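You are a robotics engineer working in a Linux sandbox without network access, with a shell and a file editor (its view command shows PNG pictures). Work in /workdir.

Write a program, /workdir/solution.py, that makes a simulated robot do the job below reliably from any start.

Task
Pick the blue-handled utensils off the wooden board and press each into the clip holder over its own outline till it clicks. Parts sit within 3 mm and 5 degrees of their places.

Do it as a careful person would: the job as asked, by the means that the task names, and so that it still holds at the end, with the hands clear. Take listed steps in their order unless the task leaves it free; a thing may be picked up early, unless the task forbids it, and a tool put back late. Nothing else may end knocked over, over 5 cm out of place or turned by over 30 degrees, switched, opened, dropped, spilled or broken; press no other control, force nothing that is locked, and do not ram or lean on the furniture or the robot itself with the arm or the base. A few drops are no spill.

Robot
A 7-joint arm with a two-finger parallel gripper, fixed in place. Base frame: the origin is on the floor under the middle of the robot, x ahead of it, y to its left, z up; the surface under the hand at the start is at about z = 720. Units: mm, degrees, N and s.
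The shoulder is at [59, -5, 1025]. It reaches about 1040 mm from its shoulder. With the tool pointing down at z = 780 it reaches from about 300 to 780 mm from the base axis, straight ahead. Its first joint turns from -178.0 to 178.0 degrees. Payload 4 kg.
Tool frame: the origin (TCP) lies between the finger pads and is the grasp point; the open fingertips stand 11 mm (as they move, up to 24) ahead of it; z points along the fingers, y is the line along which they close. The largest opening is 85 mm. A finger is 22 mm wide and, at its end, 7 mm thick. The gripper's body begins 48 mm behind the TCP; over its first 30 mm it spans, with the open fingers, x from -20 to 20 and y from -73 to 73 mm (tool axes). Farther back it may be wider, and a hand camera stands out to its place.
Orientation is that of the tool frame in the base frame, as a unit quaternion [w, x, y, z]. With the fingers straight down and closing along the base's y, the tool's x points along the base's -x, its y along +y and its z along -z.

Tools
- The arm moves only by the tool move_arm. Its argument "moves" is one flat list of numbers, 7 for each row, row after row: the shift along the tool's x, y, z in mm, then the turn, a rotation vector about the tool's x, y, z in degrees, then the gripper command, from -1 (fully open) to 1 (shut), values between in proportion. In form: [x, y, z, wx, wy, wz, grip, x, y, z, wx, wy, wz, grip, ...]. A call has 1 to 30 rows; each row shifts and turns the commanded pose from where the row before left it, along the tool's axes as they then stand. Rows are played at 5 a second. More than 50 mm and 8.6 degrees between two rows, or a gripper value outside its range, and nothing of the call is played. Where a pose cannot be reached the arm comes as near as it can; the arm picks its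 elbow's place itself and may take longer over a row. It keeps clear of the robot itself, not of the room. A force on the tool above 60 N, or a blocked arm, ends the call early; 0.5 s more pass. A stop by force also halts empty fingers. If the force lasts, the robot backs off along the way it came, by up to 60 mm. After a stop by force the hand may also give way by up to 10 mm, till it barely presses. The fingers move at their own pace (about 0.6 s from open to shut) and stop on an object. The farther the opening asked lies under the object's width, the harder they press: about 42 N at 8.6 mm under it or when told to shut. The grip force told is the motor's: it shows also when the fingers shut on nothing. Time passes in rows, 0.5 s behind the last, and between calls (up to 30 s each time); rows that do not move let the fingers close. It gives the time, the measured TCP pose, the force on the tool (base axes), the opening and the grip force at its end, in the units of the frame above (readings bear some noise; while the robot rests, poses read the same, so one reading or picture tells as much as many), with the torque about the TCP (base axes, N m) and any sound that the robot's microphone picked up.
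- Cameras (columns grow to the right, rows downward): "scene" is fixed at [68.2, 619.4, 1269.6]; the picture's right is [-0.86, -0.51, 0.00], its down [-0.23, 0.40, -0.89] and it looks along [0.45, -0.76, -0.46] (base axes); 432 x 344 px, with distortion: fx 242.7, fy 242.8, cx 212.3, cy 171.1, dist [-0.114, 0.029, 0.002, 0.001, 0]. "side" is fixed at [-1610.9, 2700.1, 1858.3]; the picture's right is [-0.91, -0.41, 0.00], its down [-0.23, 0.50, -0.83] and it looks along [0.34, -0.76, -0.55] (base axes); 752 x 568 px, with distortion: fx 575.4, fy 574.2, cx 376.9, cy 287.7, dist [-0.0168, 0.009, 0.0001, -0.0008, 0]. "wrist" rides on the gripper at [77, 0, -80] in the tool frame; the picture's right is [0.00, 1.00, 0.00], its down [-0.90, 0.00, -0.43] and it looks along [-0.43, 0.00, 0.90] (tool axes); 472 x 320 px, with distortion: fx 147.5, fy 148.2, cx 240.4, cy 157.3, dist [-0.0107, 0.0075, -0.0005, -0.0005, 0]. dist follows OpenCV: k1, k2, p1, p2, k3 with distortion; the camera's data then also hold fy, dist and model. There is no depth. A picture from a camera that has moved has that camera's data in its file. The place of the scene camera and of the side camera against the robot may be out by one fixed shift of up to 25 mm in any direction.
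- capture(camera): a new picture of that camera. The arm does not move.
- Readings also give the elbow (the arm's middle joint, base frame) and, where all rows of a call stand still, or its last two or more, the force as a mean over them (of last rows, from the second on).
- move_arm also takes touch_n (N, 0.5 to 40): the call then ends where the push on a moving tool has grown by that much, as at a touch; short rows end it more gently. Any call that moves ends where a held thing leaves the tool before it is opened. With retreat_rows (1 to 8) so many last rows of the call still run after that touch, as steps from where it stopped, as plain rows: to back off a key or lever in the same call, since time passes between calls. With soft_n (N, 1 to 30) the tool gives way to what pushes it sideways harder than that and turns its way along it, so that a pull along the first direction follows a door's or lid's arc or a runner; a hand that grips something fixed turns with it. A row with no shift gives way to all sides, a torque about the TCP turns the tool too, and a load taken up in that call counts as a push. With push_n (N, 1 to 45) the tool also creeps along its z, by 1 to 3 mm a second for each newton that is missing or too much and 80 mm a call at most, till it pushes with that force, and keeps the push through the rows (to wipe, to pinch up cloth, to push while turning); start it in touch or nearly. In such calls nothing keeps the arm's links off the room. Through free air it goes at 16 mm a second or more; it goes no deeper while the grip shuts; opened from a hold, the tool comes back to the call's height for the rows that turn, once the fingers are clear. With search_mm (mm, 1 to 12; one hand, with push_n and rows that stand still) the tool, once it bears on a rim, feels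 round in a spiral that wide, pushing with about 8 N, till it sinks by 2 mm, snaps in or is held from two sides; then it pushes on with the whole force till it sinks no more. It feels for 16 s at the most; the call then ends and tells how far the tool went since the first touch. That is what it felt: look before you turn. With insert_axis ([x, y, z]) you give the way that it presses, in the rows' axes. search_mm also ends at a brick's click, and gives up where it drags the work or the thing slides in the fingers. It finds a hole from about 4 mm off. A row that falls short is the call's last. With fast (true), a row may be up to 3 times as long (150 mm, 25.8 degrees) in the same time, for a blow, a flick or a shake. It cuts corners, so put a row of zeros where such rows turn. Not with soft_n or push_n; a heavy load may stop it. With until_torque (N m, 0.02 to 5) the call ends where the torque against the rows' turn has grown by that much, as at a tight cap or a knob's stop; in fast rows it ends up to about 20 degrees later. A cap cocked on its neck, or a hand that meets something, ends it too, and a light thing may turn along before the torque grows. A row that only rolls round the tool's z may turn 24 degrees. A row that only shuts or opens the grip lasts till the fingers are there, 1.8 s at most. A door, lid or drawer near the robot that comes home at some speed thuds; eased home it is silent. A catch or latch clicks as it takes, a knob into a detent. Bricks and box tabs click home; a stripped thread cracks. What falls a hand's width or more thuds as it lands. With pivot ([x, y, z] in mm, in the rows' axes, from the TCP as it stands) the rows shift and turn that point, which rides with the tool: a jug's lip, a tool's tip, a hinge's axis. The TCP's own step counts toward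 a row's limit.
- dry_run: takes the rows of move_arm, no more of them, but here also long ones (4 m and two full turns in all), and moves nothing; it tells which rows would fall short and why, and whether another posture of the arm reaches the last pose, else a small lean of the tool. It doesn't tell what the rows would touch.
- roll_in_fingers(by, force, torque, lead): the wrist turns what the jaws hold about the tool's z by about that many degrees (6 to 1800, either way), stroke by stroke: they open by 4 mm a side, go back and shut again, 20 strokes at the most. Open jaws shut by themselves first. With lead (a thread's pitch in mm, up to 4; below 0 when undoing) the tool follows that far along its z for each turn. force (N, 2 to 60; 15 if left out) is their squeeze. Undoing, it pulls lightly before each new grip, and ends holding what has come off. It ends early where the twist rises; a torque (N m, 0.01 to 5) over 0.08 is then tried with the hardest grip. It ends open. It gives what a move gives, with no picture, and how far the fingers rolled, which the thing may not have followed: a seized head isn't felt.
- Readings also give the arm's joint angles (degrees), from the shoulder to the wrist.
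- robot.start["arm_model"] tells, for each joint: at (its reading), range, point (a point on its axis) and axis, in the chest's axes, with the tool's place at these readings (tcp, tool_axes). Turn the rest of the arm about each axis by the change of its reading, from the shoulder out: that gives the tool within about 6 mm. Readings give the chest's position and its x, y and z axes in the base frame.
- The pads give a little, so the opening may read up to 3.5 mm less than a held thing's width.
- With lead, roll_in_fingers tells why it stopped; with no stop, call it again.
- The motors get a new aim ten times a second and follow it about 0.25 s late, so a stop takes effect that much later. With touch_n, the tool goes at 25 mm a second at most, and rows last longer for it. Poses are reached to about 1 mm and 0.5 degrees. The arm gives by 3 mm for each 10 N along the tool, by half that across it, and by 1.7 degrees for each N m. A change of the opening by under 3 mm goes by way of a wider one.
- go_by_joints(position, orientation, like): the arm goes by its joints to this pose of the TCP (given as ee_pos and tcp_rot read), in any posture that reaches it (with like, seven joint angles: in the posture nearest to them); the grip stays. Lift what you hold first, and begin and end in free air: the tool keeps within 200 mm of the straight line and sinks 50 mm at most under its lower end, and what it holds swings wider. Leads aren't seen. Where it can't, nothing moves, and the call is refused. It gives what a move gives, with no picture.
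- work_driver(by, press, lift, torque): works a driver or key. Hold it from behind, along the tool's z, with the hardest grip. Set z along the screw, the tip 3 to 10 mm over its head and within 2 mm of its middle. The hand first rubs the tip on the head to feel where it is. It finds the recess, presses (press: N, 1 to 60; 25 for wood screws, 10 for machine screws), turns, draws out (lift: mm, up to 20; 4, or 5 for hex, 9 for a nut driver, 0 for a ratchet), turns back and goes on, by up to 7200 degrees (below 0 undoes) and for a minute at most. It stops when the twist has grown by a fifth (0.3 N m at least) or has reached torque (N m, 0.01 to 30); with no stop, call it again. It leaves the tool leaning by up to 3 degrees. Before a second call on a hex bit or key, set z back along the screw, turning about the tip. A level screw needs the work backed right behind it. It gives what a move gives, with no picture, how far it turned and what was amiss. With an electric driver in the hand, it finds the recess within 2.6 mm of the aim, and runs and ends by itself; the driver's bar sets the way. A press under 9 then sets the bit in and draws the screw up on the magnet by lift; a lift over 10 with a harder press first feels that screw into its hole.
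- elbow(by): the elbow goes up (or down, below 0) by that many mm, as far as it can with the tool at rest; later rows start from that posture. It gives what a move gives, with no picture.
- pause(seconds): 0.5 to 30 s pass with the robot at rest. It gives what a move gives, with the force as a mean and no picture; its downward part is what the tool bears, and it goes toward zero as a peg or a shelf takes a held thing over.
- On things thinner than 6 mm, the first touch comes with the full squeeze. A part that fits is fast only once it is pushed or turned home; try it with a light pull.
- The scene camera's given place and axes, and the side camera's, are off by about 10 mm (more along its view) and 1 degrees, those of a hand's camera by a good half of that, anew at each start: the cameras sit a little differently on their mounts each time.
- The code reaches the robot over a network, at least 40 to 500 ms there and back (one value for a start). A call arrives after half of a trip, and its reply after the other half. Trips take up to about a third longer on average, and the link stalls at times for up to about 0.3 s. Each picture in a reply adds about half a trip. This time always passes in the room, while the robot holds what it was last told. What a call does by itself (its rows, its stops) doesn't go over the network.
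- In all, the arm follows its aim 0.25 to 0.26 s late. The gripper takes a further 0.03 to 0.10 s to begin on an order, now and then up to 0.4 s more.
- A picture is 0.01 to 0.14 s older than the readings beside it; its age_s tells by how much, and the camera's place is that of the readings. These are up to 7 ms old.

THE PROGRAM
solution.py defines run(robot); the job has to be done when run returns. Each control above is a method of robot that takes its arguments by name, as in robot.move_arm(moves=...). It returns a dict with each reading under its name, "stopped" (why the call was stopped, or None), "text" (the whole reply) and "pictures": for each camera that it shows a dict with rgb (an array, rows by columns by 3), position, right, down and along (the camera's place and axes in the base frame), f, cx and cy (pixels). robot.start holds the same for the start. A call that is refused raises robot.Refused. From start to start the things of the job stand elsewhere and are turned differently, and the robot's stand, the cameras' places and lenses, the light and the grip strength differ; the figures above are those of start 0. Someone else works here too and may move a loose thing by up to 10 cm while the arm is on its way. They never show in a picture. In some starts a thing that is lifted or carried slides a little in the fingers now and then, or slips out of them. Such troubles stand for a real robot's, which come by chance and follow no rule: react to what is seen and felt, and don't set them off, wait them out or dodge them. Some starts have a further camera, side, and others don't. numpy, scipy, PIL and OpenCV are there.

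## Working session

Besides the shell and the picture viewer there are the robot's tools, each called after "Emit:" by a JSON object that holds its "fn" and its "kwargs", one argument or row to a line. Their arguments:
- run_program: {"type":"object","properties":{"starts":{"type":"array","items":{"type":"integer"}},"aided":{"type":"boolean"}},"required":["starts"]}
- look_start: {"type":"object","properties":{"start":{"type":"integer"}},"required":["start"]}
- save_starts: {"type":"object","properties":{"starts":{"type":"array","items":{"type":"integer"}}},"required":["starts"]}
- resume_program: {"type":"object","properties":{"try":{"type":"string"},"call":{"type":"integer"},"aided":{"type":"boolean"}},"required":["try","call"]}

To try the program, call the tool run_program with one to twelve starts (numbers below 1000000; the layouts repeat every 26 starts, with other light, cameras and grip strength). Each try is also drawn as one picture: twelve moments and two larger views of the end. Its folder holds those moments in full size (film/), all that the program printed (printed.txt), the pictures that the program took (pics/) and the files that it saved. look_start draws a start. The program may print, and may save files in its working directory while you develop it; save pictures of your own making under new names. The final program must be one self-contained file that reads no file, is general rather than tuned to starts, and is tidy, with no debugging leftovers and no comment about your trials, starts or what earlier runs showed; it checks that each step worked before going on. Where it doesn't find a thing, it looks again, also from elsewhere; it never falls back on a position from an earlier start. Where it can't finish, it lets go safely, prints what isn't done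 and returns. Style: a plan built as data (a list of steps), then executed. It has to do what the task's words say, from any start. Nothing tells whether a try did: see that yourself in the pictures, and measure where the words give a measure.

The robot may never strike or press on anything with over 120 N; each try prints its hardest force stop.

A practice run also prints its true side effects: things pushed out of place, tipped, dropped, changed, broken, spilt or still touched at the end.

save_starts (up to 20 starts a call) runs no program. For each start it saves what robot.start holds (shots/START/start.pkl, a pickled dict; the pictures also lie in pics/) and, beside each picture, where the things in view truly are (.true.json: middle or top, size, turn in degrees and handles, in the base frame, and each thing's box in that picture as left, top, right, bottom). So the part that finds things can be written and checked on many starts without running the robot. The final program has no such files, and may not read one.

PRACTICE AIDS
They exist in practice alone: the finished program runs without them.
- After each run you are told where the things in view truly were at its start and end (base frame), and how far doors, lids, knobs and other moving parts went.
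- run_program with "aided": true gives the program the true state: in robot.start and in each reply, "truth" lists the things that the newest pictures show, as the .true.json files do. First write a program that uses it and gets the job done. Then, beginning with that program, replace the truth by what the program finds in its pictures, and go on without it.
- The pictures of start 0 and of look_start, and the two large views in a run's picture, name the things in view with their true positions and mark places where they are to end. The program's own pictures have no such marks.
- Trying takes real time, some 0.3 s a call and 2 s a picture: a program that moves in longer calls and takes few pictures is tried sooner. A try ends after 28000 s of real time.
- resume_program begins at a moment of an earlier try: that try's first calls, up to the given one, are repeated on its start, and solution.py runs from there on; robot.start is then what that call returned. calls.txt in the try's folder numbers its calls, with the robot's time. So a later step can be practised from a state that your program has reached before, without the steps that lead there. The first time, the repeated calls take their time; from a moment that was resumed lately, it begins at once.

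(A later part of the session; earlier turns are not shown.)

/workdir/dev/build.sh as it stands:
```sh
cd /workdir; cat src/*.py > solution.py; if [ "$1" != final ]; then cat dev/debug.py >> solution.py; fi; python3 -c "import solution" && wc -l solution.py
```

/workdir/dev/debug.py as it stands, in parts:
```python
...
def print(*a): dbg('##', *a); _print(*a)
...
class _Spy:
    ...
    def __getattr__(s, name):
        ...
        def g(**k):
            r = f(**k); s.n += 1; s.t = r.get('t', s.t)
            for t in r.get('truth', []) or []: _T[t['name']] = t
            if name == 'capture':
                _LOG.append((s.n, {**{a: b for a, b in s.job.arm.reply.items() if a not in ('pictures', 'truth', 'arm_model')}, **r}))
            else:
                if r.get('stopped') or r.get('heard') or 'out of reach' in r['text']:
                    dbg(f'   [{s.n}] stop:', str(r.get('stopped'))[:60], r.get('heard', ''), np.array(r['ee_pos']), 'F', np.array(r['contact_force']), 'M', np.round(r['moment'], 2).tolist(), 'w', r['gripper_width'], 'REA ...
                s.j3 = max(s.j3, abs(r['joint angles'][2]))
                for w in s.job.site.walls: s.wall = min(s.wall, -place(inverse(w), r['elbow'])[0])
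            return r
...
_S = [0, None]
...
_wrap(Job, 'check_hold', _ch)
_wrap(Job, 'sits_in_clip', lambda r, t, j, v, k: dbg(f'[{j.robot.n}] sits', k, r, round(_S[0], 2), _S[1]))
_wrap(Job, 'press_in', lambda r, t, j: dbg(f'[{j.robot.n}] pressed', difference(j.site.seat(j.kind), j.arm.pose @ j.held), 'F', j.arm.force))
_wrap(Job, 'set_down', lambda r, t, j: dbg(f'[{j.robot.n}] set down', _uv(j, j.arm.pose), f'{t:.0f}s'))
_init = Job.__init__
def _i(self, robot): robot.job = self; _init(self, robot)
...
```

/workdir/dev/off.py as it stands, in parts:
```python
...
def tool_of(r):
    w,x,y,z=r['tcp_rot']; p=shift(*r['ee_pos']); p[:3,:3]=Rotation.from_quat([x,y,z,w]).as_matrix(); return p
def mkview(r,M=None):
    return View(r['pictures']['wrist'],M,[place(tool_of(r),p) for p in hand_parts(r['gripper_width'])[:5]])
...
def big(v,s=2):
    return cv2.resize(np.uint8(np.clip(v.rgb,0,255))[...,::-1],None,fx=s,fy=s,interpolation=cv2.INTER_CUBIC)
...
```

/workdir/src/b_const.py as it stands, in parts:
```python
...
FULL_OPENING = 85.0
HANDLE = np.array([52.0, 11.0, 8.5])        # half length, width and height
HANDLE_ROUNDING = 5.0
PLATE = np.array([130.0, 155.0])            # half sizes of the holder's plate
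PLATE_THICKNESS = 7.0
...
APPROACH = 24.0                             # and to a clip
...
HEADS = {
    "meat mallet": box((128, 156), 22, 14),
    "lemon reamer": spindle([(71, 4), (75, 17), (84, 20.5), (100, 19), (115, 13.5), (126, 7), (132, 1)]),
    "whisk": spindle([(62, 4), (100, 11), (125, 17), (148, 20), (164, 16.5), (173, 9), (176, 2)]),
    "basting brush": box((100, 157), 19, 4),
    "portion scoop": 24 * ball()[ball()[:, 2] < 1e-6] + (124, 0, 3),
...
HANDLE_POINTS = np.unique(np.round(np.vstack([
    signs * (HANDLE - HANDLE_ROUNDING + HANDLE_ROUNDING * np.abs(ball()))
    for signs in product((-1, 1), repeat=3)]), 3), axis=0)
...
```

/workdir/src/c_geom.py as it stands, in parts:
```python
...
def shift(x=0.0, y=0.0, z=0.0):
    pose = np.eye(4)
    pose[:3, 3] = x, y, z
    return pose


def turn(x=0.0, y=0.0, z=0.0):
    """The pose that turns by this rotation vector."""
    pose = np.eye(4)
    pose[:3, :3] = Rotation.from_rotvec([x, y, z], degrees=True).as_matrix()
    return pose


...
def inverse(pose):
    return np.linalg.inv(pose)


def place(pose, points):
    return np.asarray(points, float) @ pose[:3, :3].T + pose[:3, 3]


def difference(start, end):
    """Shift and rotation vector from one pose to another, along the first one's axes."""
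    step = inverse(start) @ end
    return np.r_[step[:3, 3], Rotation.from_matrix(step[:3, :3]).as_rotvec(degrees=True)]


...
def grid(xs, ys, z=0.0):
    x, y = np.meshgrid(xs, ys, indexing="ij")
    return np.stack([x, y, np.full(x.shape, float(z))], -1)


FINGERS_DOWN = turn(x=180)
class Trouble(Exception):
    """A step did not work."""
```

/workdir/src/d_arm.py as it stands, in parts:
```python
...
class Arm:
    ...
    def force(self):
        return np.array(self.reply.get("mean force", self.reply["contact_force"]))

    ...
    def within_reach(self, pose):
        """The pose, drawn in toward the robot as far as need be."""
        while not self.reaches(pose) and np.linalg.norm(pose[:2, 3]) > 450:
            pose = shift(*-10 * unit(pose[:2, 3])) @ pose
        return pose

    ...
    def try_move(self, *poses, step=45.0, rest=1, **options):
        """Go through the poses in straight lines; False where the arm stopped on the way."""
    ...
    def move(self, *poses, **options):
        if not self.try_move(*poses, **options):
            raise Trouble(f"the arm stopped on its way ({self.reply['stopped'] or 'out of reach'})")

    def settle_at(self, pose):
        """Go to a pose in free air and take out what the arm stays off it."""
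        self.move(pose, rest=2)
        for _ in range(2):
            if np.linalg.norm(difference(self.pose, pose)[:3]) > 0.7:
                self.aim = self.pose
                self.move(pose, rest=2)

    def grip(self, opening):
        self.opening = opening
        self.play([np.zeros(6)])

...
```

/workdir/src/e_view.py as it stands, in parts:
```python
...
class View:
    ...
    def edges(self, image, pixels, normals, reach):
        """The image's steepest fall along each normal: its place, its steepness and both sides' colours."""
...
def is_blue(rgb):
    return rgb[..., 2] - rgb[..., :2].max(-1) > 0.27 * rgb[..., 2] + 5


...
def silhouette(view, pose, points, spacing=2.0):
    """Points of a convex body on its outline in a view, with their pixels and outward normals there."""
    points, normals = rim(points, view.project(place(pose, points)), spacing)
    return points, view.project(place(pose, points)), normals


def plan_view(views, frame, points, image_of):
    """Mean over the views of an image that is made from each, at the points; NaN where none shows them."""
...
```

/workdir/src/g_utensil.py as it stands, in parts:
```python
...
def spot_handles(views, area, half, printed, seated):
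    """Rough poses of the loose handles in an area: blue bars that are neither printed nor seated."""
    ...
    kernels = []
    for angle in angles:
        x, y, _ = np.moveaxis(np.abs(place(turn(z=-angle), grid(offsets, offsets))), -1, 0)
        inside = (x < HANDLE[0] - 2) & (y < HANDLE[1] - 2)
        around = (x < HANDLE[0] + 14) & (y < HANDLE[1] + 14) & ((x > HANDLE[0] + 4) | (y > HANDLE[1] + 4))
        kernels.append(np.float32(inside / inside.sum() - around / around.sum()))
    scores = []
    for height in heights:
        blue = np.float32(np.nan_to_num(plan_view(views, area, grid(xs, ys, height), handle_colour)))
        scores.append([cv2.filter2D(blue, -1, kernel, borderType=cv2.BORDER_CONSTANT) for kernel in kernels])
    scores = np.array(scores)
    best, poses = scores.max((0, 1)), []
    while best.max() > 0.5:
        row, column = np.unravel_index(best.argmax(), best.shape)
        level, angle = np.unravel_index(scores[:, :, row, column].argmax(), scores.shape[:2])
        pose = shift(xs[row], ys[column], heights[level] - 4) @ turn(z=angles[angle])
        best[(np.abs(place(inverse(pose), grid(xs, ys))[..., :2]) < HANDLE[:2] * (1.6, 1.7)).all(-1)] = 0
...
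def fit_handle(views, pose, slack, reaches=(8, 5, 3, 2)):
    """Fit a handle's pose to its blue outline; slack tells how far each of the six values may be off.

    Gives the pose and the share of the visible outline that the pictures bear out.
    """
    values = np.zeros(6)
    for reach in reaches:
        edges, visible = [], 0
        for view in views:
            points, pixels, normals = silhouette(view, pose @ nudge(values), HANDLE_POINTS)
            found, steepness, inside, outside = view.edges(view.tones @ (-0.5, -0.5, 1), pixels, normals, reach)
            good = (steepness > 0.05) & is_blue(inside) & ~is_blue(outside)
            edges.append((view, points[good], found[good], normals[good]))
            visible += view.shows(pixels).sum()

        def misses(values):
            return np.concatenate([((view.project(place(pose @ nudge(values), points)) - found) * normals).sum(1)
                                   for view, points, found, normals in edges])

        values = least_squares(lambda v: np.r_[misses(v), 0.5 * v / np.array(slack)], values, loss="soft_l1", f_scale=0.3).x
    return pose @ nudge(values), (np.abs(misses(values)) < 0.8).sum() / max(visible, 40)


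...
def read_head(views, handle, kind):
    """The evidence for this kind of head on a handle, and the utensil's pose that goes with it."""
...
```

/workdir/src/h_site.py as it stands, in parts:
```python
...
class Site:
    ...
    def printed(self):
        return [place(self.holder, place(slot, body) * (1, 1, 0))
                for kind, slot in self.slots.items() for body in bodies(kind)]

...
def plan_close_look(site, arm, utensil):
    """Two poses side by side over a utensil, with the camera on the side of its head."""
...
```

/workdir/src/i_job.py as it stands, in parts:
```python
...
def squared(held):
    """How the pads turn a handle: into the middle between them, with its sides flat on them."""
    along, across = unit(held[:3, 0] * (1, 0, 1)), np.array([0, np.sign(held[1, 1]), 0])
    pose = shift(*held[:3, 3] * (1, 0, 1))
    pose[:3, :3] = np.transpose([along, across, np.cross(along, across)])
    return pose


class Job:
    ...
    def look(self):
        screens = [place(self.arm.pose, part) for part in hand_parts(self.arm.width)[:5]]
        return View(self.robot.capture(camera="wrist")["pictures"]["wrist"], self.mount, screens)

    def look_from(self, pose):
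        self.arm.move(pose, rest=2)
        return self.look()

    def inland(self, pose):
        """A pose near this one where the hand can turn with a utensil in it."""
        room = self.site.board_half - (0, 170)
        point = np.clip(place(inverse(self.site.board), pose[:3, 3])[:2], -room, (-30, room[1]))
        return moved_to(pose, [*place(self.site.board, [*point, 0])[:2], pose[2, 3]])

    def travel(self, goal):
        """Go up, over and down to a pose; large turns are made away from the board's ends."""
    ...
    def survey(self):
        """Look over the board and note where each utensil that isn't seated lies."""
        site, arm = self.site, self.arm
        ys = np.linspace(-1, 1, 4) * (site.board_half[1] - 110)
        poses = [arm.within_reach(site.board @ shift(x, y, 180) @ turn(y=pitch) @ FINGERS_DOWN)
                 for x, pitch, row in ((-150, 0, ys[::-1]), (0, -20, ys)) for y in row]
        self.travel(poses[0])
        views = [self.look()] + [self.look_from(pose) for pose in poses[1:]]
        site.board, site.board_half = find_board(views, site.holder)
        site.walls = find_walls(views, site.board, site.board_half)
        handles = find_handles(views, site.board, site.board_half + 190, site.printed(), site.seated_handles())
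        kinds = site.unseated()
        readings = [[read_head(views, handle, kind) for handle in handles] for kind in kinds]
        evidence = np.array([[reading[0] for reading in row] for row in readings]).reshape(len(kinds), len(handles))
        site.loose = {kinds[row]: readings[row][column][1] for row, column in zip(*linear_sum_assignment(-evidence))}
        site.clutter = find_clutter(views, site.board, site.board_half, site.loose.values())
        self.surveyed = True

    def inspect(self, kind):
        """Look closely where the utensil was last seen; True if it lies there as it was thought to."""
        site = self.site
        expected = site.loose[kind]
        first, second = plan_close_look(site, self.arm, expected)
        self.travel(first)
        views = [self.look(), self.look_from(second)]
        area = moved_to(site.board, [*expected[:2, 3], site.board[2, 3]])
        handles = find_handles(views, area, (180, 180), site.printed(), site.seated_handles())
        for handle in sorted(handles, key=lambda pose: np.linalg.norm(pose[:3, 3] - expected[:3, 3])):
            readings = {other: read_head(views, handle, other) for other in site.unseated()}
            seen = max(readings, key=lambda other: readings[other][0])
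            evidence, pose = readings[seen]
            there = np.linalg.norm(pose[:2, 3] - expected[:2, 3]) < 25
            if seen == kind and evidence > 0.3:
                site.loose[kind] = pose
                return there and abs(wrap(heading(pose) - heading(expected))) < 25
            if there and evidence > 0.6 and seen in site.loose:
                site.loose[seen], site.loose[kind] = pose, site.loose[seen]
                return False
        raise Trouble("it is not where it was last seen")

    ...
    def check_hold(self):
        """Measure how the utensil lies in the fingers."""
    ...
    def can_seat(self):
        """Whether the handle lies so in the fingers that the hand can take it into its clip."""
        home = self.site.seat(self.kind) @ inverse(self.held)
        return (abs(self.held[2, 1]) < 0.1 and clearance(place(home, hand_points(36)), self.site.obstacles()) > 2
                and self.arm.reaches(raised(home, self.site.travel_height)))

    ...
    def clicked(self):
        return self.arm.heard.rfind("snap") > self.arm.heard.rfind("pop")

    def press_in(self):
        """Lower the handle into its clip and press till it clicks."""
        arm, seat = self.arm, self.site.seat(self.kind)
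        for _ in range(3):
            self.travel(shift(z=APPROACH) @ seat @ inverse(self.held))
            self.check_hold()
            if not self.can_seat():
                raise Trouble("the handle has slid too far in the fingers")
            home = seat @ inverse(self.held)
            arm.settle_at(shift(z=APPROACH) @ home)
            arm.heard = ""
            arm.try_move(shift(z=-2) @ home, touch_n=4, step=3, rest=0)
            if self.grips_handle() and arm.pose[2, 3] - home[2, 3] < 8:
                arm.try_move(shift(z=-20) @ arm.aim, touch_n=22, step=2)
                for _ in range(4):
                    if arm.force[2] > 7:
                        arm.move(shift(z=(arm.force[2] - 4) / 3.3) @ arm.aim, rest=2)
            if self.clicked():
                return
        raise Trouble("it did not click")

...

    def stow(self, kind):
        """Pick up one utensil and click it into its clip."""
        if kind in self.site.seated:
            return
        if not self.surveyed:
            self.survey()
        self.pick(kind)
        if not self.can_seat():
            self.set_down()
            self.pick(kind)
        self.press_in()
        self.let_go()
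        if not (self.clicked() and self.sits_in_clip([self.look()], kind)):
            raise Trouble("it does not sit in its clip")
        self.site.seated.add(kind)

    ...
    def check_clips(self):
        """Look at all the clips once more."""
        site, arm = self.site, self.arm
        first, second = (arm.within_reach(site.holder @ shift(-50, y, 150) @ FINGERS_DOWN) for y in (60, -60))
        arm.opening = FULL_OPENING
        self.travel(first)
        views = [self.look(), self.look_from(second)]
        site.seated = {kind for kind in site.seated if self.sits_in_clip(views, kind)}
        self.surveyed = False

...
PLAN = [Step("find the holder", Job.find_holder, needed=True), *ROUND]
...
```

```bash
cd /workdir; head -48 runs/010_start1/dbg.txt | cut -c1-260; tail -1 runs/010_start1/dbg.txt
```

```text
[30] survey {'mallet': '(52,-206,4 h-178 p1)', 'reamer': '(-55,-285,6 h3 p5)', 'whisk': '(68,310,4 h-177 p4)', 'brush': '(48,459,-1 h178 p-0)', 'scoop': '(-54,203,2 h168 p-0)'} walls ['(35,-383,-19 h-90 p0)'] board (35,88,-7 h0 p0) [174.8 408. ] 16s
[35] inspect whisk True (67,310,6 h-177 p4) 2s
   grasp [ 0.   0.  16.5 -0.  -0.   0. ] 36 0s
[44] held [ -2.6  -0.1 -19.2  -0.   -1.5   0. ] share 0.92 w 21.8 err [-0.8 -0.1 -4.7] [42.0, 228.0, 42.0]
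[47] held [ -4.5  -0.6 -20.9  -0.   -3.5  -0.1] share 0.95 w 21.8 err [-2.  -1.  -3.8] [42.0, 228.0, 42.0]
   [51] stop: stopped in row 9: the force on the tool changed by as much a  [ 570.3 -204.8  787. ] F [-0.5  0.1 -0.5] M [-0.04, 0.0, 0.03] w 21.8 
   [52] stop: stopped in row 11: the force on the tool changed by as much   [ 570.8 -204.7  782.8] F [-0.2  0.  -0.6] M [-0.01, 0.01, -0.02] w 21.8 
[54] held [ -5.8  -0.5 -19.4  -0.   -7.    0.1] share 0.87 w 21.8 err [-3.4  0.1 -3.8] [42.0, 228.0, 42.0]
   [58] stop: stopped in row 8: the force on the tool changed by as much a  [ 575.3 -206.8  789.3] F [-1.4 -1.   1. ] M [-0.05, -0.05, 0.0] w 21.8 
   [59] stop: stopped in row 12: the force on the tool changed by as much   [ 575.  -205.7  782.6] F [-0.7 -0.1  0. ] M [0.03, -0.01, 0.0] w 21.8 
[61] held [ -4.3  -0.6 -17.2   0.  -11.3  -0.3] share 0.83 w 21.8 err [-0.3 -0.  -3.7] [42.0, 228.0, 42.0]
   [64] stop: stopped in row 9: the force on the tool changed by as much a  [ 573.5 -205.1  781.6] F [-0.3  0.7 -0.1] M [0.02, 0.0, -0.01] w 21.8 
   [65] stop: stopped in row 9: the force on the tool changed by as much a  [ 573.  -204.9  778.9] F [-2.9 -0.5  1. ] M [0.05, 0.12, -0.01] w 21.8 
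## seat the whisk: it did not click
   [67] stop: stopped in row 10: the force on the tool changed by as much   [572.9  74.5 759.1] F [0.4 0.4 1.8] M [0.0, 0.04, 0.05] w 21.8 
[70] set down (-47,280,67 h0 p-8) 0s
[86] survey {'mallet': '(52,-206,4 h-178 p1)', 'reamer': '(-55,-285,6 h3 p5)', 'whisk': '(-57,279,5 h0 p3)', 'brush': '(48,458,-0 h178 p-0)', 'scoop': '(-54,203,2 h168 p-0)'} walls ['(36,-384,-19 h-90 p0)'] board (36,88,-7 h0 p0) [174. 408.] 17s
[90] inspect whisk True (-59,280,5 h0 p4) 2s
   grasp [-0.   0.  16.5 -0.   0.  -0. ] 36 0s
[99] held [  2.4  -0.6 -23.7   0.   -2.6  -0. ] share 1.0 w 22.0 err [-1.1 -0.9 -3.7] [42.0, 228.0, 42.0]
[101] held [  2.2  -0.6 -23.3   0.   -2.8  -0.1] share 0.97 w 22.0 err [-1.3 -0.6 -3.6] [42.0, 228.0, 42.0]
   [105] stop: stopped in row 9: the force on the tool changed by as much a  [ 564.6 -206.2  790.6] F [-2.2  2.2  1.2] M [0.06, 0.05, -0.08] w 22.0 
   [106] stop: stopped in row 10: the force on the tool changed by as much   [ 563.9 -205.5  784.7] F [-2.2  2.9 -0.1] M [0.04, 0.09, -0.05] w 22.0 
[108] held [  0.6  -0.5 -21.5  -0.   -5.7  -0.1] share 0.97 w 22.0 err [-2.3 -0.8 -3.9] [42.0, 228.0, 42.0]
   [112] stop: stopped in row 9: the force on the tool changed by as much a  [ 565.8 -205.4  786.7] F [ 0.   0.2 -0.3] M [0.0, 0.0, 0.01] w 22.0 
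   [113] stop: stopped in row 12: the force on the tool changed by as much  snap [ 565.2 -205.   778.6] F [-0.2 -0.2  0.1] M [-0.05, -0.02, 0.0] w 22.0 
[113] pressed [-1.7  0.3 -6.2  0.2  0.1 -0.2] F [-0.2 -0.2  0.1]
[116] sits whisk True 0.62 [-0.9  0.5 -0.1 -0.   1.4 -0.1]
## seat the basting brush: it is not where it was last seen
[140] survey {'mallet': '(52,-206,4 h-178 p1)', 'reamer': '(-55,-285,6 h3 p5)', 'brush': '(48,458,-0 h178 p-0)', 'scoop': '(-54,203,2 h168 p-0)'} walls ['(36,-384,-19 h-90 p0)'] board (36,88,-7 h0 p0) [174. 408.] 12s
## seat the basting brush: it is not where it was last seen
[164] survey {'mallet': '(52,-206,4 h-178 p1)', 'reamer': '(-55,-285,7 h3 p5)', 'brush': '(48,458,0 h178 p-1)', 'scoop': '(-54,203,2 h168 p-0)'} walls ['(36,-384,-19 h-90 p0)', '(36,659,-19 h90 p0)'] board (36,88,-7 h0 p0) [174. 408.] 14s
## seat the basting brush: it is not where it was last seen
[188] survey {'mallet': '(52,-206,4 h-178 p1)', 'reamer': '(-55,-285,7 h3 p5)', 'brush': '(48,458,0 h178 p-0)', 'scoop': '(-54,203,2 h168 p-0)'} walls ['(36,-384,-19 h-90 p0)'] board (36,88,-7 h0 p0) [174. 408.] 13s
## seat the basting brush: it is not where it was last seen
[212] survey {'mallet': '(52,-206,4 h-178 p1)', 'reamer': '(-55,-285,6 h3 p5)', 'brush': '(48,458,0 h178 p-0)', 'scoop': '(-54,203,2 h168 p-0)'} walls ['(36,-384,-19 h-90 p0)'] board (36,88,-7 h0 p0) [174. 408.] 13s
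## seat the portion scoop: it is not where it was last seen
[235] survey {'mallet': '(52,-206,4 h-178 p1)', 'reamer': '(-55,-285,6 h3 p5)', 'brush': '(48,458,1 h178 p-0)', 'scoop': '(-54,203,2 h168 p-0)'} walls ['(36,-384,-19 h-90 p0)'] board (36,88,-7 h0 p0) [174. 408.] 14s
## seat the portion scoop: it is not where it was last seen
[258] survey {'mallet': '(52,-206,4 h-178 p1)', 'reamer': '(-55,-285,6 h3 p5)', 'brush': '(48,458,-0 h178 p0)', 'scoop': '(-54,203,2 h168 p-0)'} walls ['(36,-384,-19 h-90 p0)'] board (36,88,-7 h0 p0) [174. 408.] 14s
## seat the portion scoop: it is not where it was last seen
[281] survey {'mallet': '(52,-206,4 h-178 p1)', 'reamer': '(-55,-285,6 h3 p5)', 'brush': '(48,458,0 h178 p-0)', 'scoop': '(-54,203,2 h168 p-0)'} walls ['(36,-384,-19 h-90 p0)'] board (36,88,-7 h0 p0) [174. 408.] 14s
## seat the portion scoop: it is not where it was last seen
[304] survey {'mallet': '(52,-206,4 h-178 p1)', 'reamer': '(-55,-285,6 h3 p5)', 'brush': '(48,458,-0 h178 p-1)', 'scoop': '(-54,203,2 h168 p-1)'} walls ['(36,-384,-19 h-90 p0)'] board (36,88,-7 h0 p0) [174. 408.] 14s
[308] inspect lemon reamer True (-57,-285,7 h2 p4) 2s
   grasp [ 0.   0.  16.5 -0.   0.  -0. ] 36 0s
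[317] held [ -1.5  -0.8 -19.7  -0.   -5.4   0.6] share 0.99 w 22.1 err [-1.8 -0.7 -1.8] [42.0, 184.0, 42.0]
[319] held [ -2.1  -0.1 -20.9  -0.   -4.5   0.5] share 0.9 w 22.1 err [-2.2 -0.3 -3.1] [42.0, 184.0, 42.0]
calls 485 time 1082.2 cpu 233 max J3 62.3 elbow-wall 314
```

```bash
cd /workdir; cat >> dev/off.py <<'EOF'
def load(run):
    LOG,M,S,start=pickle.load(open(run+'/log.pkl','rb')); return dict(LOG),M,Site(**S),start
def showv(vs,fn='tmp/a.png',s=1,nc=3,f=None):
    ims=[]
    for v in vs:
        im=big(v,s)
        if f: f(v,im)
        ims.append(im)
    while len(ims)%nc: ims.append(ims[0]*0)
    cv2.imwrite(fn,np.vstack([np.hstack(ims[i:i+nc]) for i in range(0,len(ims),nc)]))
EOF
cat > dev/d1.py <<'EOF'
exec(open('dev/off.py').read())
L,M,site,start=load('runs/010_start1')
print([n for n in L if 110<n<125])
V=[mkview(L[n],M) for n in L if 116<n<123]
area=site.holder@shift(48,459,-7)
P=spot_handles(V,area,(180,180),site.printed(),[])
for p in P:
    q,sh=fit_handle(V,p,(20,20,10,.3,6,10)); print(difference(area,p),difference(area,q),sh,[round(read_head(V,q,k)[0],2) for k in HEADS])
showv(V,nc=2,s=1.4)
EOF
python3 dev/d1.py
```

```text
[116, 119, 121]
[-21.   0.  -3.   0.   0.   0.] [-28.8  -0.7   8.1   0.   -0.9  -2. ] 0.6506849315068494 [np.float64(0.34), np.float64(0.79), np.float64(0.35), np.float64(0.53), np.float64(0.37)]
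```

View /workdir/tmp/a.png

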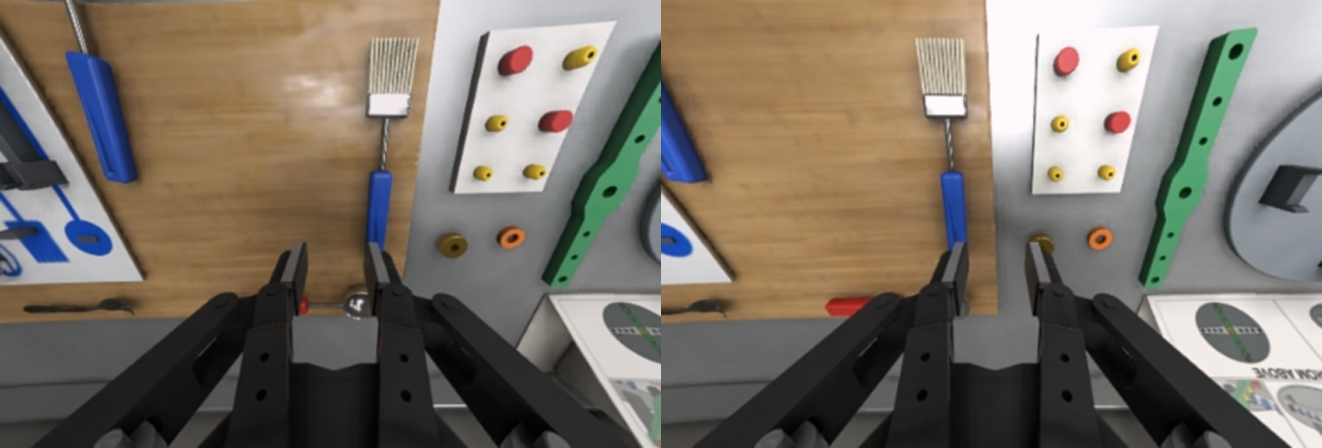

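```bash
cd /workdir; cat > dev/d2.py <<'EOF'
exec(open('dev/off.py').read())
L,M,site,start=load('runs/010_start1')
print([t for t in L[44]['truth'] if 'whisk' in t['name']])
print(L[47]['text'][:600] if 'text' in L[47] else '')
ims=[]
for n in (44,47,61,99,101,116,317,319):
    v=mkview(L[n],M); ims.append(big(v,3)[240:800,630:820])
cv2.imwrite('tmp/a.png',np.hstack(ims))
EOF
python3 dev/d2.py; sed -n 48,56p runs/010_start1/calls.txt | cut -c1-200; grep -n -i "held\|stop\|sits\|press\|##" runs/010_start5/dbg.txt | cut -c1-200 | head -70
```

```text
[{'name': 'blue-handled whisk', 'centre': [631.0, 99.0, 772.0], 'size': [42.0, 228.0, 42.0], 'yaw': 93.0, 'tilt': 4, 'foot_top_z': [744.0, 800.0]}]
taken
48 115.5 s move_arm
49 117.0 s move_arm
50 118.4 s move_arm
51 121.2 s move_arm
52 124.3 s move_arm
53 126.4 s move_arm
54 126.8 s capture
55 128.6 s move_arm
56 130.1 s move_arm
4:[44] held [  1.4   1.2 -17.   -0.   -0.4  -0.5] share 0.81 w 22.3 err [-1.   1.1 -2.7] [42.0, 228.0, 42.0]
5:[47] held [  0.3   0.3 -18.    0.    1.3  -0.3] share 0.85 w 22.3 err [-1.2  0.5 -3.3] [42.0, 228.0, 42.0]
6:   [51] stop: stopped in row 9: the force on the tool changed by as much a  [ 514.  -205.5  784.9] F [-0.3 -0.4 -0.2] M [0.02, 0.02, -0.03] w 22.3 
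7:   [52] stop: stopped in row 9: the force on the tool changed by as much a  [ 513.1 -205.4  781.4] F [-1.1  0.6  0.5] M [0.05, 0.1, -0.02] w 22.3 
8:[54] held [ -0.4   0.5 -18.   -0.   -0.9  -0.8] share 0.92 w 22.3 err [-2.5 -0.2 -3. ] [42.0, 228.0, 42.0]
9:   [58] stop: stopped in row 9: the force on the tool changed by as much a  [ 514.8 -205.1  784.5] F [ 0.1  0.1 -1.2] M [0.01, 0.03, -0.08] w 22.3 
10:   [59] stop: stopped in row 9: the force on the tool changed by as much a  [ 514.8 -204.7  781.8] F [-0.8 -0.4  1.3] M [0.02, 0.0, -0.02] w 22.3 
11:[61] held [ -1.1   0.5 -17.9  -0.   -3.1  -0.6] share 0.88 w 22.3 err [-2.6  0.4 -3.4] [42.0, 228.0, 42.0]
12:   [65] stop: stopped in row 9: the force on the tool changed by as much a  [ 515.7 -205.9  784.5] F [-0.5  1.2  0.1] M [-0.01, 0.05, -0.05] w 22.3 
13:   [66] stop: stopped in row 9: the force on the tool changed by as much a  [ 515.9 -205.6  781.8] F [-2.   1.8  1.4] M [0.04, -0.06, -0.04] w 22.3 
14:## seat the whisk: it did not click
15:   [68] stop: stopped in row 10: the force on the tool changed by as much   [517.8  15.7 760.2] F [-0.1  0.2  0.8] M [-0.03, 0.04, -0.01] w 22.3 
20:[99] held [  1.    0.8 -20.3   0.   -0.8  -0.3] share 0.98 w 21.9 err [-1.5  0.1 -2.4] [42.0, 228.0, 42.0]
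21:[101] held [  0.7   0.7 -21.    0.   -0.7  -0.2] share 0.92 w 21.9 err [-2.1  0.5 -4.4] [42.0, 228.0, 42.0]
22:   [105] stop: stopped in row 9: the force on the tool changed by as much a  [ 513.8 -205.1  786.3] F [-1.   2.9 -0.8] M [0.04, -0.01, -0.03] w 21.9 
23:   [106] stop: stopped in row 10: the force on the tool changed by as much  snap [ 512.4 -205.2  781.8] F [-1.2  2.1  1.7] M [0.02, 0.03, -0.01] w 21.9 
24:[106] pressed [-1.9  0.8 -2.9  0.1  0.5 -0.1] F [-1.2  2.1  1.7]
25:[109] sits whisk True 0.43 [-0.4  0.6 -0.2  0.   2.4 -0.8]
28:## seat the basting brush: it has been moved
30:## seat the basting brush: it is not where it was last seen
34:## seat the basting brush: it is not where it was last seen
36:## seat the basting brush: it is not where it was last seen
40:[233] held [ -0.2   0.5 -18.    0.   -3.   -0.2] share 0.94 w 21.9 err [-2.9  0.2  2.4] [48.0, 199.0, 28.0]
41:   [234] stop: stopped in row 11: the held thing left the tool; the command  [515.  -86.5 804. ] F [-0.4  0.1  0.1] M [0.02, 0.02, 0.0] w 0.1 
42:## seat the portion scoop: the arm stopped on its way (stopped in row 11: the held thing left the tool; the commanded pose is now the measured one)
44:## seat the portion scoop: it is not where it was last seen
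46:## seat the portion scoop: it is not where it was last seen
48:## seat the portion scoop: it is not where it was last seen
52:[330] held [ -0.5   0.7 -19.4   0.   -5.8  -0.9] share 0.96 w 22.1 err [-2.4  0.8 -1.7] [42.0, 184.0, 42.0]
53:[332] held [  0.3   0.9 -18.5   0.1   3.8  -0.4] share 0.98 w 22.1 err [-1.8  1.  -3.1] [42.0, 184.0, 42.0]
54:   [334] stop: stopped in row 9: the force on the tool changed by as much a  [ 514.5 -265.6  786.5] F [ 0.3  1.4 -0.6] M [0.02, 0.08, -0.08] w 22.1 
55:   [335] stop: stopped in row 9: the force on the tool changed by as much a  [ 514.1 -265.7  785.1] F [ 0.8  1.1 -0.1] M [0.06, 0.07, -0.05] w 22.1 
56:[337] held [  0.5   0.8 -18.    0.    2.2  -0.9] share 0.92 w 22.1 err [-2.1 -0.  -2.7] [42.0, 184.0, 42.0]
57:   [341] stop: stopped in row 9: the force on the tool changed by as much a  [ 513.5 -266.6  786.1] F [-0.8  0.7 -0.8] M [0.03, 0.04, 0.04] w 22.1 
58:   [342] stop: stopped in row 10: the force on the tool changed by as much   [ 513.  -266.1  783.8] F [-0.3  1.2  0.9] M [0.0, 0.02, -0.07] w 22.1 
59:[344] held [  0.7   1.  -17.5   0.1   4.7  -0.8] share 0.95 w 22.1 err [-1.1  0.  -3.1] [42.0, 184.0, 42.0]
60:   [348] stop: stopped in row 9: the force on the tool changed by as much a  [ 512.6 -265.1  783.7] F [ 0.7  1.8 -2. ] M [0.08, 0.0, -0.12] w 22.1 
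61:   [349] stop: stopped in row 10: the force on the tool changed by as much   [ 512.2 -265.5  780.5] F [-1.2  1.2  0.4] M [0.05, 0.12, -0.11] w 22.1 
62:## seat the lemon reamer: it did not click
63:   [351] stop: stopped in row 9: the force on the tool changed by as much a  [512.4 135.2 760.8] F [ 0.8 -0.7 -0.8] M [0.02, 0.06, 0.0] w 22.1 
68:[382] held [ -2.    0.7 -17.6   0.   -5.1  -0.8] share 0.89 w 21.6 err [-3.8 -0.1 -2.7] [42.0, 184.0, 42.0]
69:[384] held [ -0.5   1.  -17.8   0.1   3.   -0.5] share 0.91 w 21.6 err [-2.   0.8 -3.5] [42.0, 184.0, 42.0]
70:   [388] stop: stopped in row 9: the force on the tool changed by as much a  [ 513.4 -265.6  785.2] F [ 0.4  0.1 -1.1] M [0.03, 0.06, 0.0] w 21.6 
71:   [389] stop: stopped in row 10: the force on the tool changed by as much  snap [ 513.2 -265.3  779.2] F [-0.7  2.6  0.8] M [-0.04, 0.01, -0.04] w 21.6 
72:[389] pressed [-1.3  1.5 -2.3  0.2  0.5  0.1] F [-0.7  2.6  0.8]
73:[392] sits lemon reamer True 0.75 [ 0.4  1.   0.  -0.   4.2 -0.2]
76:## seat the meat mallet: it is not where it was last seen
80:## seat the meat mallet: it has been moved
82:## seat the meat mallet: it is not where it was last seen
86:[492] held [ -2.7   0.9 -20.5   0.   -0.2  -0.7] share 0.95 w 22.0 err [-1.3  0.7 -3.4] [44.0, 208.0, 28.0]
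87:[495] held [ -4.9   0.9 -21.    0.   -0.6  -0.4] share 0.97 w 22.0 err [-3.3  0.5 -3.9] [44.0, 208.0, 28.0]
88:   [499] stop: stopped in row 9: the force on the tool changed by as much a  [ 519.5 -325.9  787.8] F [-0.1 -0.3 -0.8] M [0.03, 0.12, 0.0] w 22.0 
89:   [500] stop: stopped in row 10: the force on the tool changed by as much  snap [ 516.9 -325.2  781.3] F [-3.3  1.5  1. ] M [-0.03, -0.12, -0.08] w 22.0 
90:[500] pressed [-3.2  2.  -3.3  0.2  0.1 -0.3] F [-3.3  1.5  1. ]
91:[503] sits meat mallet True 0.61 [-1.2  1.8 -0.1 -0.   1.4 -0.5]
92:[507] sits whisk True 0.56 [-0.7  1.7  0.6  0.   1.5  0.1]
93:[507] sits meat mallet False 0.58 [-0.1  3.8  2.5  0.   0.5 -0.1]
94:[507] sits lemon reamer True 0.6 [-1.1  1.2  0.1 -0.   1.6  0. ]
95:## Not seated: basting brush, portion scoop, meat mallet
```

View /workdir/tmp/a.png

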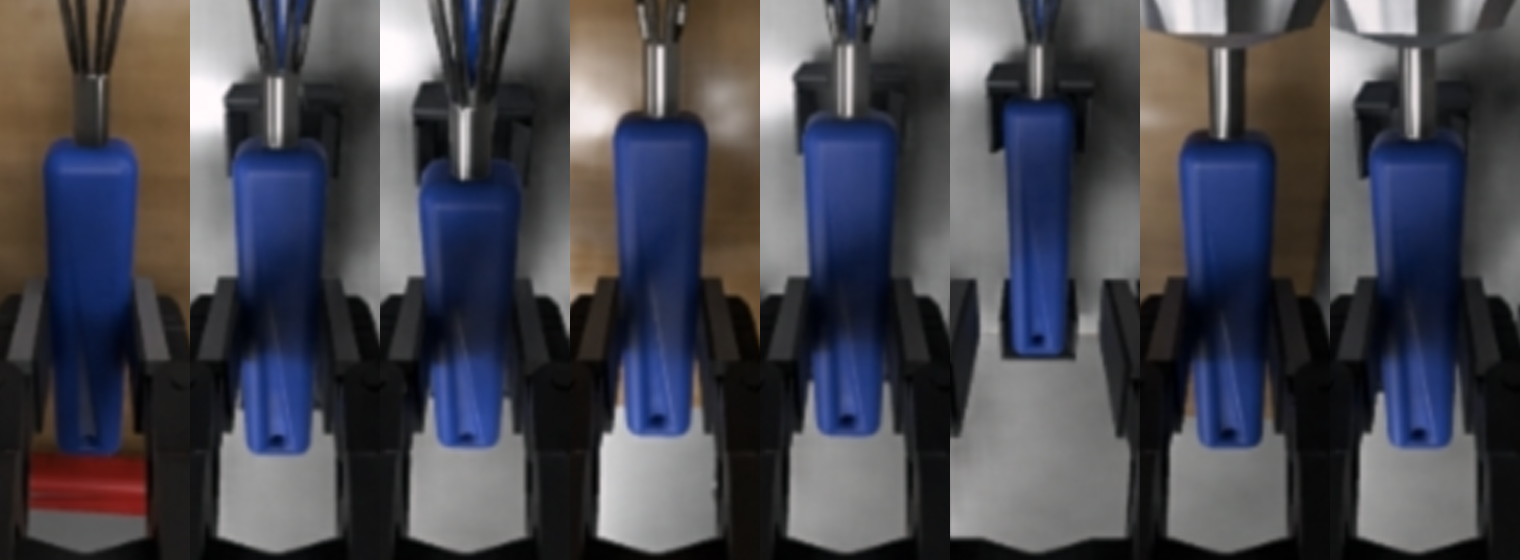

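```bash
cd /workdir; cat >> dev/off.py <<'EOF'
def truth_pose(t,sign=1):
    k=t['name'][13:]; zc={'portion scoop':-5.5}.get(k,0)
    return shift(*t['centre'])@turn(z=t['yaw']+90)@turn(y=-sign*t.get('tilt',0))@shift(52-t['size'][1]/2,0,-zc)
def inhand(runs):
    for run in runs:
        L,M,site,start=load(run)
        for n,r in L.items():
            if 20<r['gripper_width']<25 and r.get('truth'):
                tool=tool_of(r)
                c=[(np.linalg.norm(difference(tool@shift(z=17)@FINGERS_DOWN,truth_pose(t,s))[:3]),truth_pose(t,s),t) for t in r['truth'] if t['name'].startswith('blue') for s in (1,-1)]
                if c:
                    d,U,t=min(c,key=lambda a:a[0])
                    if d<15: yield run,n,mkview(r,M),tool,U,t
EOF
cat > dev/d3.py <<'EOF'
exec(open('dev/off.py').read())
for run,n,v,tool,U,t in inhand(['runs/010_start1','runs/010_start5']):
    pts,px,nr=silhouette(v,U,HANDLE_POINTS,1.0)
    f,st,ins,outs=v.edges(v.tones@(-.5,-.5,1),px,nr,5); g=(st>0.05)&is_blue(ins)&~is_blue(outs)
    d=((f-px)*nr).sum(1); out=[]
    def m(sel): return np.median(d[sel&g]) if (sel&g).any() else np.nan
    near=m(nr[:,1]<-0.9); far=m(nr[:,1]>0.9)
    sides=[(m((nr[:,0]>0.9)&z)+m((nr[:,0]<-0.9)&z))/2 for z in (pts[:,0]>25,(pts[:,0]<25)&(pts[:,0]>0),pts[:,0]<-20)]
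    print(run[9:],n,t['name'].split()[-1],difference(tool@FINGERS_DOWN,U)[[0,2,4]],'near,far',np.array([near,far]),'sides',np.array(sides), round(U[2,3]))
EOF
python3 dev/d3.py
```

```text
start1 44 whisk [ -1.8 -17.8  -4.6] near,far [-1.9  1.7] sides [-0.5 -0.5 -0.5] 768
start1 47 whisk [ -2.7 -17.6  -4.1] near,far [-1.4 -1. ] sides [-0.6 -0.7 -0.7] 787
start1 54 whisk [ -2.8 -15.8  -7.6] near,far [-2.9 -0.6] sides [-0.7  nan -0.6] 793
start1 61 whisk [ -4.4 -15.1 -12.9] near,far [-3.7 -0.4] sides [-0.6  nan -0.4] 791
start1 99 whisk [  3.5 -12.8   4. ] near,far [0.6 nan] sides [-1.  -1.4 -2.5] 776
start1 101 whisk [  3.3 -18.4  -1.6] near,far [-0.5 -4.2] sides [-0.6 -0.9 -1.4] 794
start1 108 whisk [  2.6 -18.5  -6.7] near,far [-1.8 -0.1] sides [-0.6 -0.7 -0.5] 795
start1 317 reamer [  0.1 -17.5  -4.9] near,far [-1.8 -1.1] sides [-0.4 -0.5 -0.7] 771
start1 319 reamer [ -0.1 -18.   -5. ] near,far [-1.8 -0.7] sides [-0.5 -0.7 -0.6] 792
start1 326 reamer [ -0.4 -17.   -7.5] near,far [-2.7 -1.1] sides [-0.6 -0.8 -0.7] 791
start1 333 reamer [ -0.6 -16.4 -12.2] near,far [-3.7 -0.7] sides [-0.6  nan -0.6] 793
start1 372 reamer [  1.8 -16.   -5.6] near,far [-1.4 -1.8] sides [-0.6 -0.7 -1. ] 770
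start1 374 reamer [  1.9 -16.3  -5.8] near,far [-1.6 -0.8] sides [-0.5 -0.8 -0.6] 791
start1 381 reamer [  1.3 -15.5 -10.2] near,far [-2.9 -1. ] sides [-0.6 -0.8 -0.7] 791
start1 386 reamer [  0.6 -14.6 -14.1] near,far [-3.6 -1.5] sides [-0.6  nan -0.7] 789
start5 44 whisk [  2.4 -15.5  -1.5] near,far [-1.9  0.2] sides [-0.5 -0.5 -1.1] 767
start5 47 whisk [  1.5 -17.4  -1.1] near,far [-1.5  2.6] sides [-0.4 -0.7 -0.6] 786
start5 54 whisk [  2.  -15.8  -1.6] near,far [-3.2  0.3] sides [-0.5 -0.8 -0.9] 791
start5 61 whisk [  1.4 -14.6  -3.4] near,far [-2.8 -1.3] sides [-0.7 -1.  -1. ] 789
start5 99 whisk [  2.5 -19.1  -1.9] near,far [-1.8  0.8] sides [-0.4 -0.7 -0.7] 767
start5 101 whisk [  2.8 -17.8  -1.8] near,far [-2.1 -0.6] sides [-0.7 -1.  -1. ] 791
start5 233 scoop [  2.5 -15.6  -4. ] near,far [-3.5  0.5] sides [-0.7 -0.8 -0.9] 767
start5 330 reamer [  1.7 -16.9  -5. ] near,far [-3.2 -1.6] sides [-0.5 -0.4 -1.1] 771
start5 332 reamer [  2.3 -16.5   2.4] near,far [-2.4  0.5] sides [-0.5 -0.8 -1. ] 791
start5 337 reamer [  2.7 -15.8   1.7] near,far [-2.8 -0.3] sides [-0.5 -0.6 -1. ] 790
start5 344 reamer [  1.8 -17.9  -0.1] near,far [-1.4  4.8] sides [-0.5 -0.5  nan] 789
start5 382 reamer [  1.5 -14.5  -4.9] near,far [-4.9 -0.9] sides [-0.9 -1.1 -1.1] 771
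start5 384 reamer [  1.7 -14.9   2.2] near,far [-2.4 -0.9] sides [-0.7 -1.  -1.2] 790
start5 492 mallet [ -1.5 -15.2   2. ] near,far [-1. nan] sides [-0.8 -1.  -1.9] 769
start5 495 mallet [ -1.5 -17.8  -1.5] near,far [-3.8 -0.2] sides [-0.7 -1.  -1. ] 791
```

```bash
cd /workdir; python3 - <<'EOF'
s=open('src/g_utensil.py').read()
s=s.replace("edges.append((view, points[good], found[good], normals[good]))","edges.append((view, points[good], found[good] + BLUE_FRINGE * normals[good], normals[good]))")
open('src/g_utensil.py','w').write(s)
s=open('src/b_const.py').read()
s=s.replace("PLATE = np","BLUE_FRINGE = 0.5                           # px by which blue ends short of a handle's outline\nPLATE = np")
open('src/b_const.py','w').write(s)
EOF
cat > dev/d4.py <<'EOF'
exec(open('dev/off.py').read())
D=[d for d in inhand(['runs/010_start1','runs/010_start5']) if 'scoop' not in d[5]['name']]
HP=HANDLE_POINTS.copy()
for c,b in product((0,1.5,3),(0.45,0.65)):
    HANDLE_POINTS=HP-np.outer(np.sign(HP[:,0])*(HP[:,2]<0),[c,0,0]); BLUE_FRINGE=b
    E=[]
    for run,n,v,tool,U,t in D:
        prior=tool@squared(inverse(tool)@U)
        prior=tool@shift(z=16.5)@FINGERS_DOWN@turn(y=-3)
        q,sh=fit_handle([v],prior,(15,.5,4,.1,8,.5),(20,10,5,3,2))
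        zc=t['size'][1]/2-52
        E.append(np.r_[(place(q,[zc,0,0])-t['centre'])@q[:3,:3],abs(np.degrees(np.arcsin(q[2,0])))-t['tilt'],sh])
    E=np.array(E); print(c,b,np.round(E.mean(0),2).tolist(),np.round(E.std(0),2).tolist())
EOF
python3 dev/d4.py
```

```text
0 0.45 [-1.08, -0.01, -0.34, 0.23, 0.95] [0.75, 0.62, 0.65, 0.76, 0.09]
0 0.65 [-0.42, -0.0, 0.69, 0.38, 0.97] [0.98, 0.63, 0.63, 0.85, 0.07]
1.5 0.45 [0.4, 0.01, -0.92, -0.41, 0.97] [0.86, 0.6, 0.6, 0.8, 0.07]
1.5 0.65 [0.89, 0.01, 0.24, -0.18, 0.99] [0.95, 0.62, 0.62, 0.74, 0.07]
3 0.45 [0.85, 0.01, -1.17, -0.63, 0.98] [1.06, 0.6, 0.63, 0.88, 0.07]
3 0.65 [1.37, 0.02, -0.01, -0.44, 1.0] [1.15, 0.62, 0.64, 0.75, 0.07]
```

```bash
cd /workdir; sed -i 's/BLUE_FRINGE = 0.5 /BLUE_FRINGE = 0.6 /' src/b_const.py; cat > solution.py <<'EOF'
import numpy as np
from scipy.spatial.transform import Rotation as R
np.set_printoptions(suppress=True,precision=1)
def run(robot):
    r=robot.start
    def mv(d,n=1,**k):
        nonlocal r
        w,x,y,z=r['tcp_rot']; t=R.from_quat([x,y,z,w]).inv().apply(d)/n
        r=robot.move_arm(moves=[*map(float,t),0,0,0,1]*n+[0,0,0,0,0,0,1]*2,**k)
    def tr():
        return [t for t in robot.capture(camera='wrist')['truth'] if 'whisk' in t['name']][0]
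    mv([0,0,0])
    for dx,dy in ((0,0),(2.5,0),(0,2.5)):
        t=tr(); c=np.array(t['centre']); print('at',c,t['tilt'],t['yaw'])
        mv([627+dx-c[0],-205+dy-c[1],0]); t=tr(); print('at',t['centre'],r['ee_pos']); mv([0,0,-(t['centre'][2]-774)],4)
        out=[]
        for i in range(22):
            mv([0,0,-1.5]); f=r['mean force']; out.append(f"{r['ee_pos'][2]:.1f}:{f[2]:.0f}({f[0]:.0f},{f[1]:.0f};{r['moment'][1]:.2f}){r.get('heard','')}")
            if r.get('heard') or f[2]>40: break
        print(' '.join(out)); t=tr(); print(t['centre'],t['tilt'])
        out=[]
        for i in range(14):
            mv([0,0,2]); f=r['mean force']; out.append(f"{r['ee_pos'][2]:.1f}:{f[2]:.0f}{r.get('heard','')}")
        print(' '.join(out)); mv([0,0,15],3)
EOF
```

```text
(no output)
```

Emit:
{"fn": "resume_program", "kwargs": {
  "try": "010_start1",
  "call": 46,
  "aided": true
}}

```text
start 1: the program ran to its end; ended at 235 s after 87 calls; force stops 0; side effects: blue whisk is still touched; picture: runs/011_start1/film.png
truly, at the start (base frame, mm): blue-handled portion scoop middle [525.0, 8.0, 735.0], turned 78.0 degrees; blue-handled basting brush middle [620.0, 254.0, 740.0], turned 88.0 degrees; blue-handled whisk middle [631.0, 102.0, 747.0], turned 93.0 degrees; blue-handled lemon reamer middle [609.0, -488.0, 749.0], turned -87.0 degrees; blue-handled meat mallet middle [625.0, -413.0, 744.0], turned 92.0 degrees; utensil clip holder middle [625.0, -205.0, 750.0], turned -90.0 degrees; long wooden board middle [660.0, -115.0, 726.0], turned -90.0 degrees
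truly, at the end (base frame, mm): blue-handled portion scoop middle [525.0, 8.0, 735.0], turned 78.0 degrees; blue-handled basting brush middle [620.0, 254.0, 740.0], turned 88.0 degrees; blue-handled whisk middle [627.0, -204.0, 803.0], turned -90.0 degrees; blue-handled lemon reamer middle [609.0, -488.0, 749.0], turned -87.0 degrees; blue-handled meat mallet middle [625.0, -413.0, 744.0], turned 92.0 degrees; utensil clip holder middle [625.0, -205.0, 750.0], turned -90.0 degrees; long wooden board middle [660.0, -115.0, 726.0], turned -90.0 degrees; dessert fork middle [802.0, -160.0, 742.0], turned 93.0 degrees; soup spoon middle [795.0, -410.0, 738.0], turned 84.0 degrees; red-handled portion scoop middle [795.0, 160.0, 741.0], turned 4.0 degrees
at [ 626. -204.  789.] 3 -90.0
at [628.0, -207.0, 789.0] [568.0, -206.5, 804.6]
790.2:-1(-0,0;0.01) 789.7:1(0,1;0.09) 788.2:2(0,2;0.17) 787.5:3(-0,3;0.21) 786.7:3(-0,3;0.22) 785.3:5(-2,4;-0.12) 784.8:5(-1,4;-0.12) 782.7:4(-1,4;0.10) 782.3:5(-2,5;0.24) 781.6:9(-4,5;0.28)snap
[627.0, -205.0, 764.0] 0
781.5:5 781.5:1 781.5:-2 781.5:-6 786.8:-0pop 789.0:-1 790.7:-1 793.5:-1 795.3:-1 797.2:-1 799.1:-1 801.8:-0 802.4:-0 805.6:-1
at [ 629. -207.  803.] 0 -90.0
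at [629.0, -206.0, 804.0] [569.3, -205.2, 821.0]
788.3:-1(0,-0;0.04) 787.2:-1(-0,0;0.02) 785.5:-1(-0,-0;0.00) 783.8:-0(-3,-1;0.01) 782.5:0(-3,-1;0.05) 782.2:1(-1,-2;0.06) 782.0:2(-0,-1;0.02) 781.1:6(-4,-0;0.13)snap
[627.0, -205.0, 764.0] 0
781.1:3 781.1:0 781.1:-2 781.1:-7 788.0:0pop 789.6:-0 792.7:-0 794.3:-0 796.0:-1 798.1:-0 800.0:-0 802.5:-1 805.1:-1 806.9:-0
at [ 629. -204.  804.] 0 -90.0
at [626.0, -203.0, 804.0] [566.3, -202.8, 821.4]
790.0:-1(-0,-0;0.01) 788.2:-0(0,-1;0.04) 787.0:1(0,-1;0.09) 786.4:1(0,-1;0.13) 783.8:0(2,-2;-0.06) 783.0:0(1,-2;-0.03) 782.2:1(1,-2;0.03) 781.3:2(2,-3;0.07)snap
[627.0, -205.0, 764.0] 0
781.3:-1 781.3:-4 784.8:-1pop 788.0:-1 789.5:-0 791.1:-0 793.0:-1 795.0:-1 796.6:-1 799.3:-1 801.0:-1 803.7:-1 805.5:-1 807.0:-0
```

```bash
cd /workdir; python3 - <<'EOF'
s=open('src/i_job.py').read()
s=s.replace('''    def inland(self, pose):''','''    def look_round(self, poses):
        """Pictures from these poses, with the fingers open and out of the way."""
        self.travel(poses[0])
        self.arm.grip(FULL_OPENING)
        return [self.look()] + [self.look_from(pose) for pose in poses[1:]]

    def inland(self, pose):''')
s=s.replace('''        self.travel(poses[0])
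        views = [self.look()] + [self.look_from(pose) for pose in poses[1:]]
''','''        views = self.look_round(poses)
''')
s=s.replace('''        first, second = plan_close_look(site, self.arm, expected)
        self.travel(first)
        views = [self.look(), self.look_from(second)]
''','''        views = self.look_round(plan_close_look(site, self.arm, expected))
''')
s=s.replace('''        first, second = (arm.within_reach(site.holder @ shift(-50, y, 150) @ FINGERS_DOWN) for y in (60, -60))
        arm.opening = FULL_OPENING
        self.travel(first)
        views = [self.look(), self.look_from(second)]
''','''        views = self.look_round([arm.within_reach(site.holder @ shift(-50, y, 150) @ FINGERS_DOWN) for y in (-60, 60)])
''')
i=s.index('    def press_in(self):'); j=s.index('    def stow(self')
s=s[:i]+'''    def press(self, home):
        """Press down in small steps, giving way sideways, till the clip clicks or bears too much."""
        arm = self.arm
        arm.heard = ""
        if not arm.try_move(shift(z=7) @ home, touch_n=5, step=4, rest=3):
            return
        for _ in range(10):
            if self.clicked() or arm.force[2] > 20:
                return
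            sideways = np.clip(arm.force[:2] / 5, -1, 1) * (np.abs(arm.force[:2]) > 1.5)
            arm.move(shift(*sideways, -2) @ arm.aim, rest=2)

    def press_in(self):
        """Line the handle up with its clip and press it in."""
        arm, seat = self.arm, self.site.seat(self.kind)
        for _ in range(4):
            self.travel(shift(z=APPROACH) @ seat @ inverse(self.held))
            self.check_hold()
            if not self.can_seat():
                raise Trouble("the handle has slid too far in the fingers")
            home = seat @ inverse(self.held)
            arm.settle_at(shift(z=APPROACH) @ home)
            self.press(home)
            if self.clicked():
                return
        raise Trouble("it did not click")

    def sits_in_clip(self, views, kind):
        top = grid(np.arange(-46, 47, 2), (-5, 0, 5), HANDLE[2])
        blue = plan_view(views, self.site.seat(kind), top, lambda view: is_blue(view.rgb))
        self.cover = np.nanmean(blue)
        return np.nanmean(blue) > 0.75

'''+s[j:]
open('src/i_job.py','w').write(s)
s=open('src/g_utensil.py').read()
s=s.replace("np.float32(np.nan_to_num(plan_view(views, area, grid(xs, ys, height), handle_colour)))","np.float32(np.nan_to_num(plan_view(views, area, grid(xs, ys, height), handle_colour), nan=0.35))")
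open('src/g_utensil.py','w').write(s)
s=open('dev/debug.py').read()
s=s.replace("k, r, round(_S[0], 2), _S[1]))","k, r, round(j.cover, 2)))")
s=s.replace("_init = Job.__init__","for _s in PLAN: _s.action = getattr(Job, _s.action.__name__)\n_init = Job.__init__")
s=s.replace("if r.get('stopped') or r.get('heard') or","if r.get('stopped') or r.get('heard') or np.linalg.norm(r['contact_force']) > 5 or")
open('dev/debug.py','w').write(s)
EOF
sh dev/build.sh
```

```text
1132 solution.py
```

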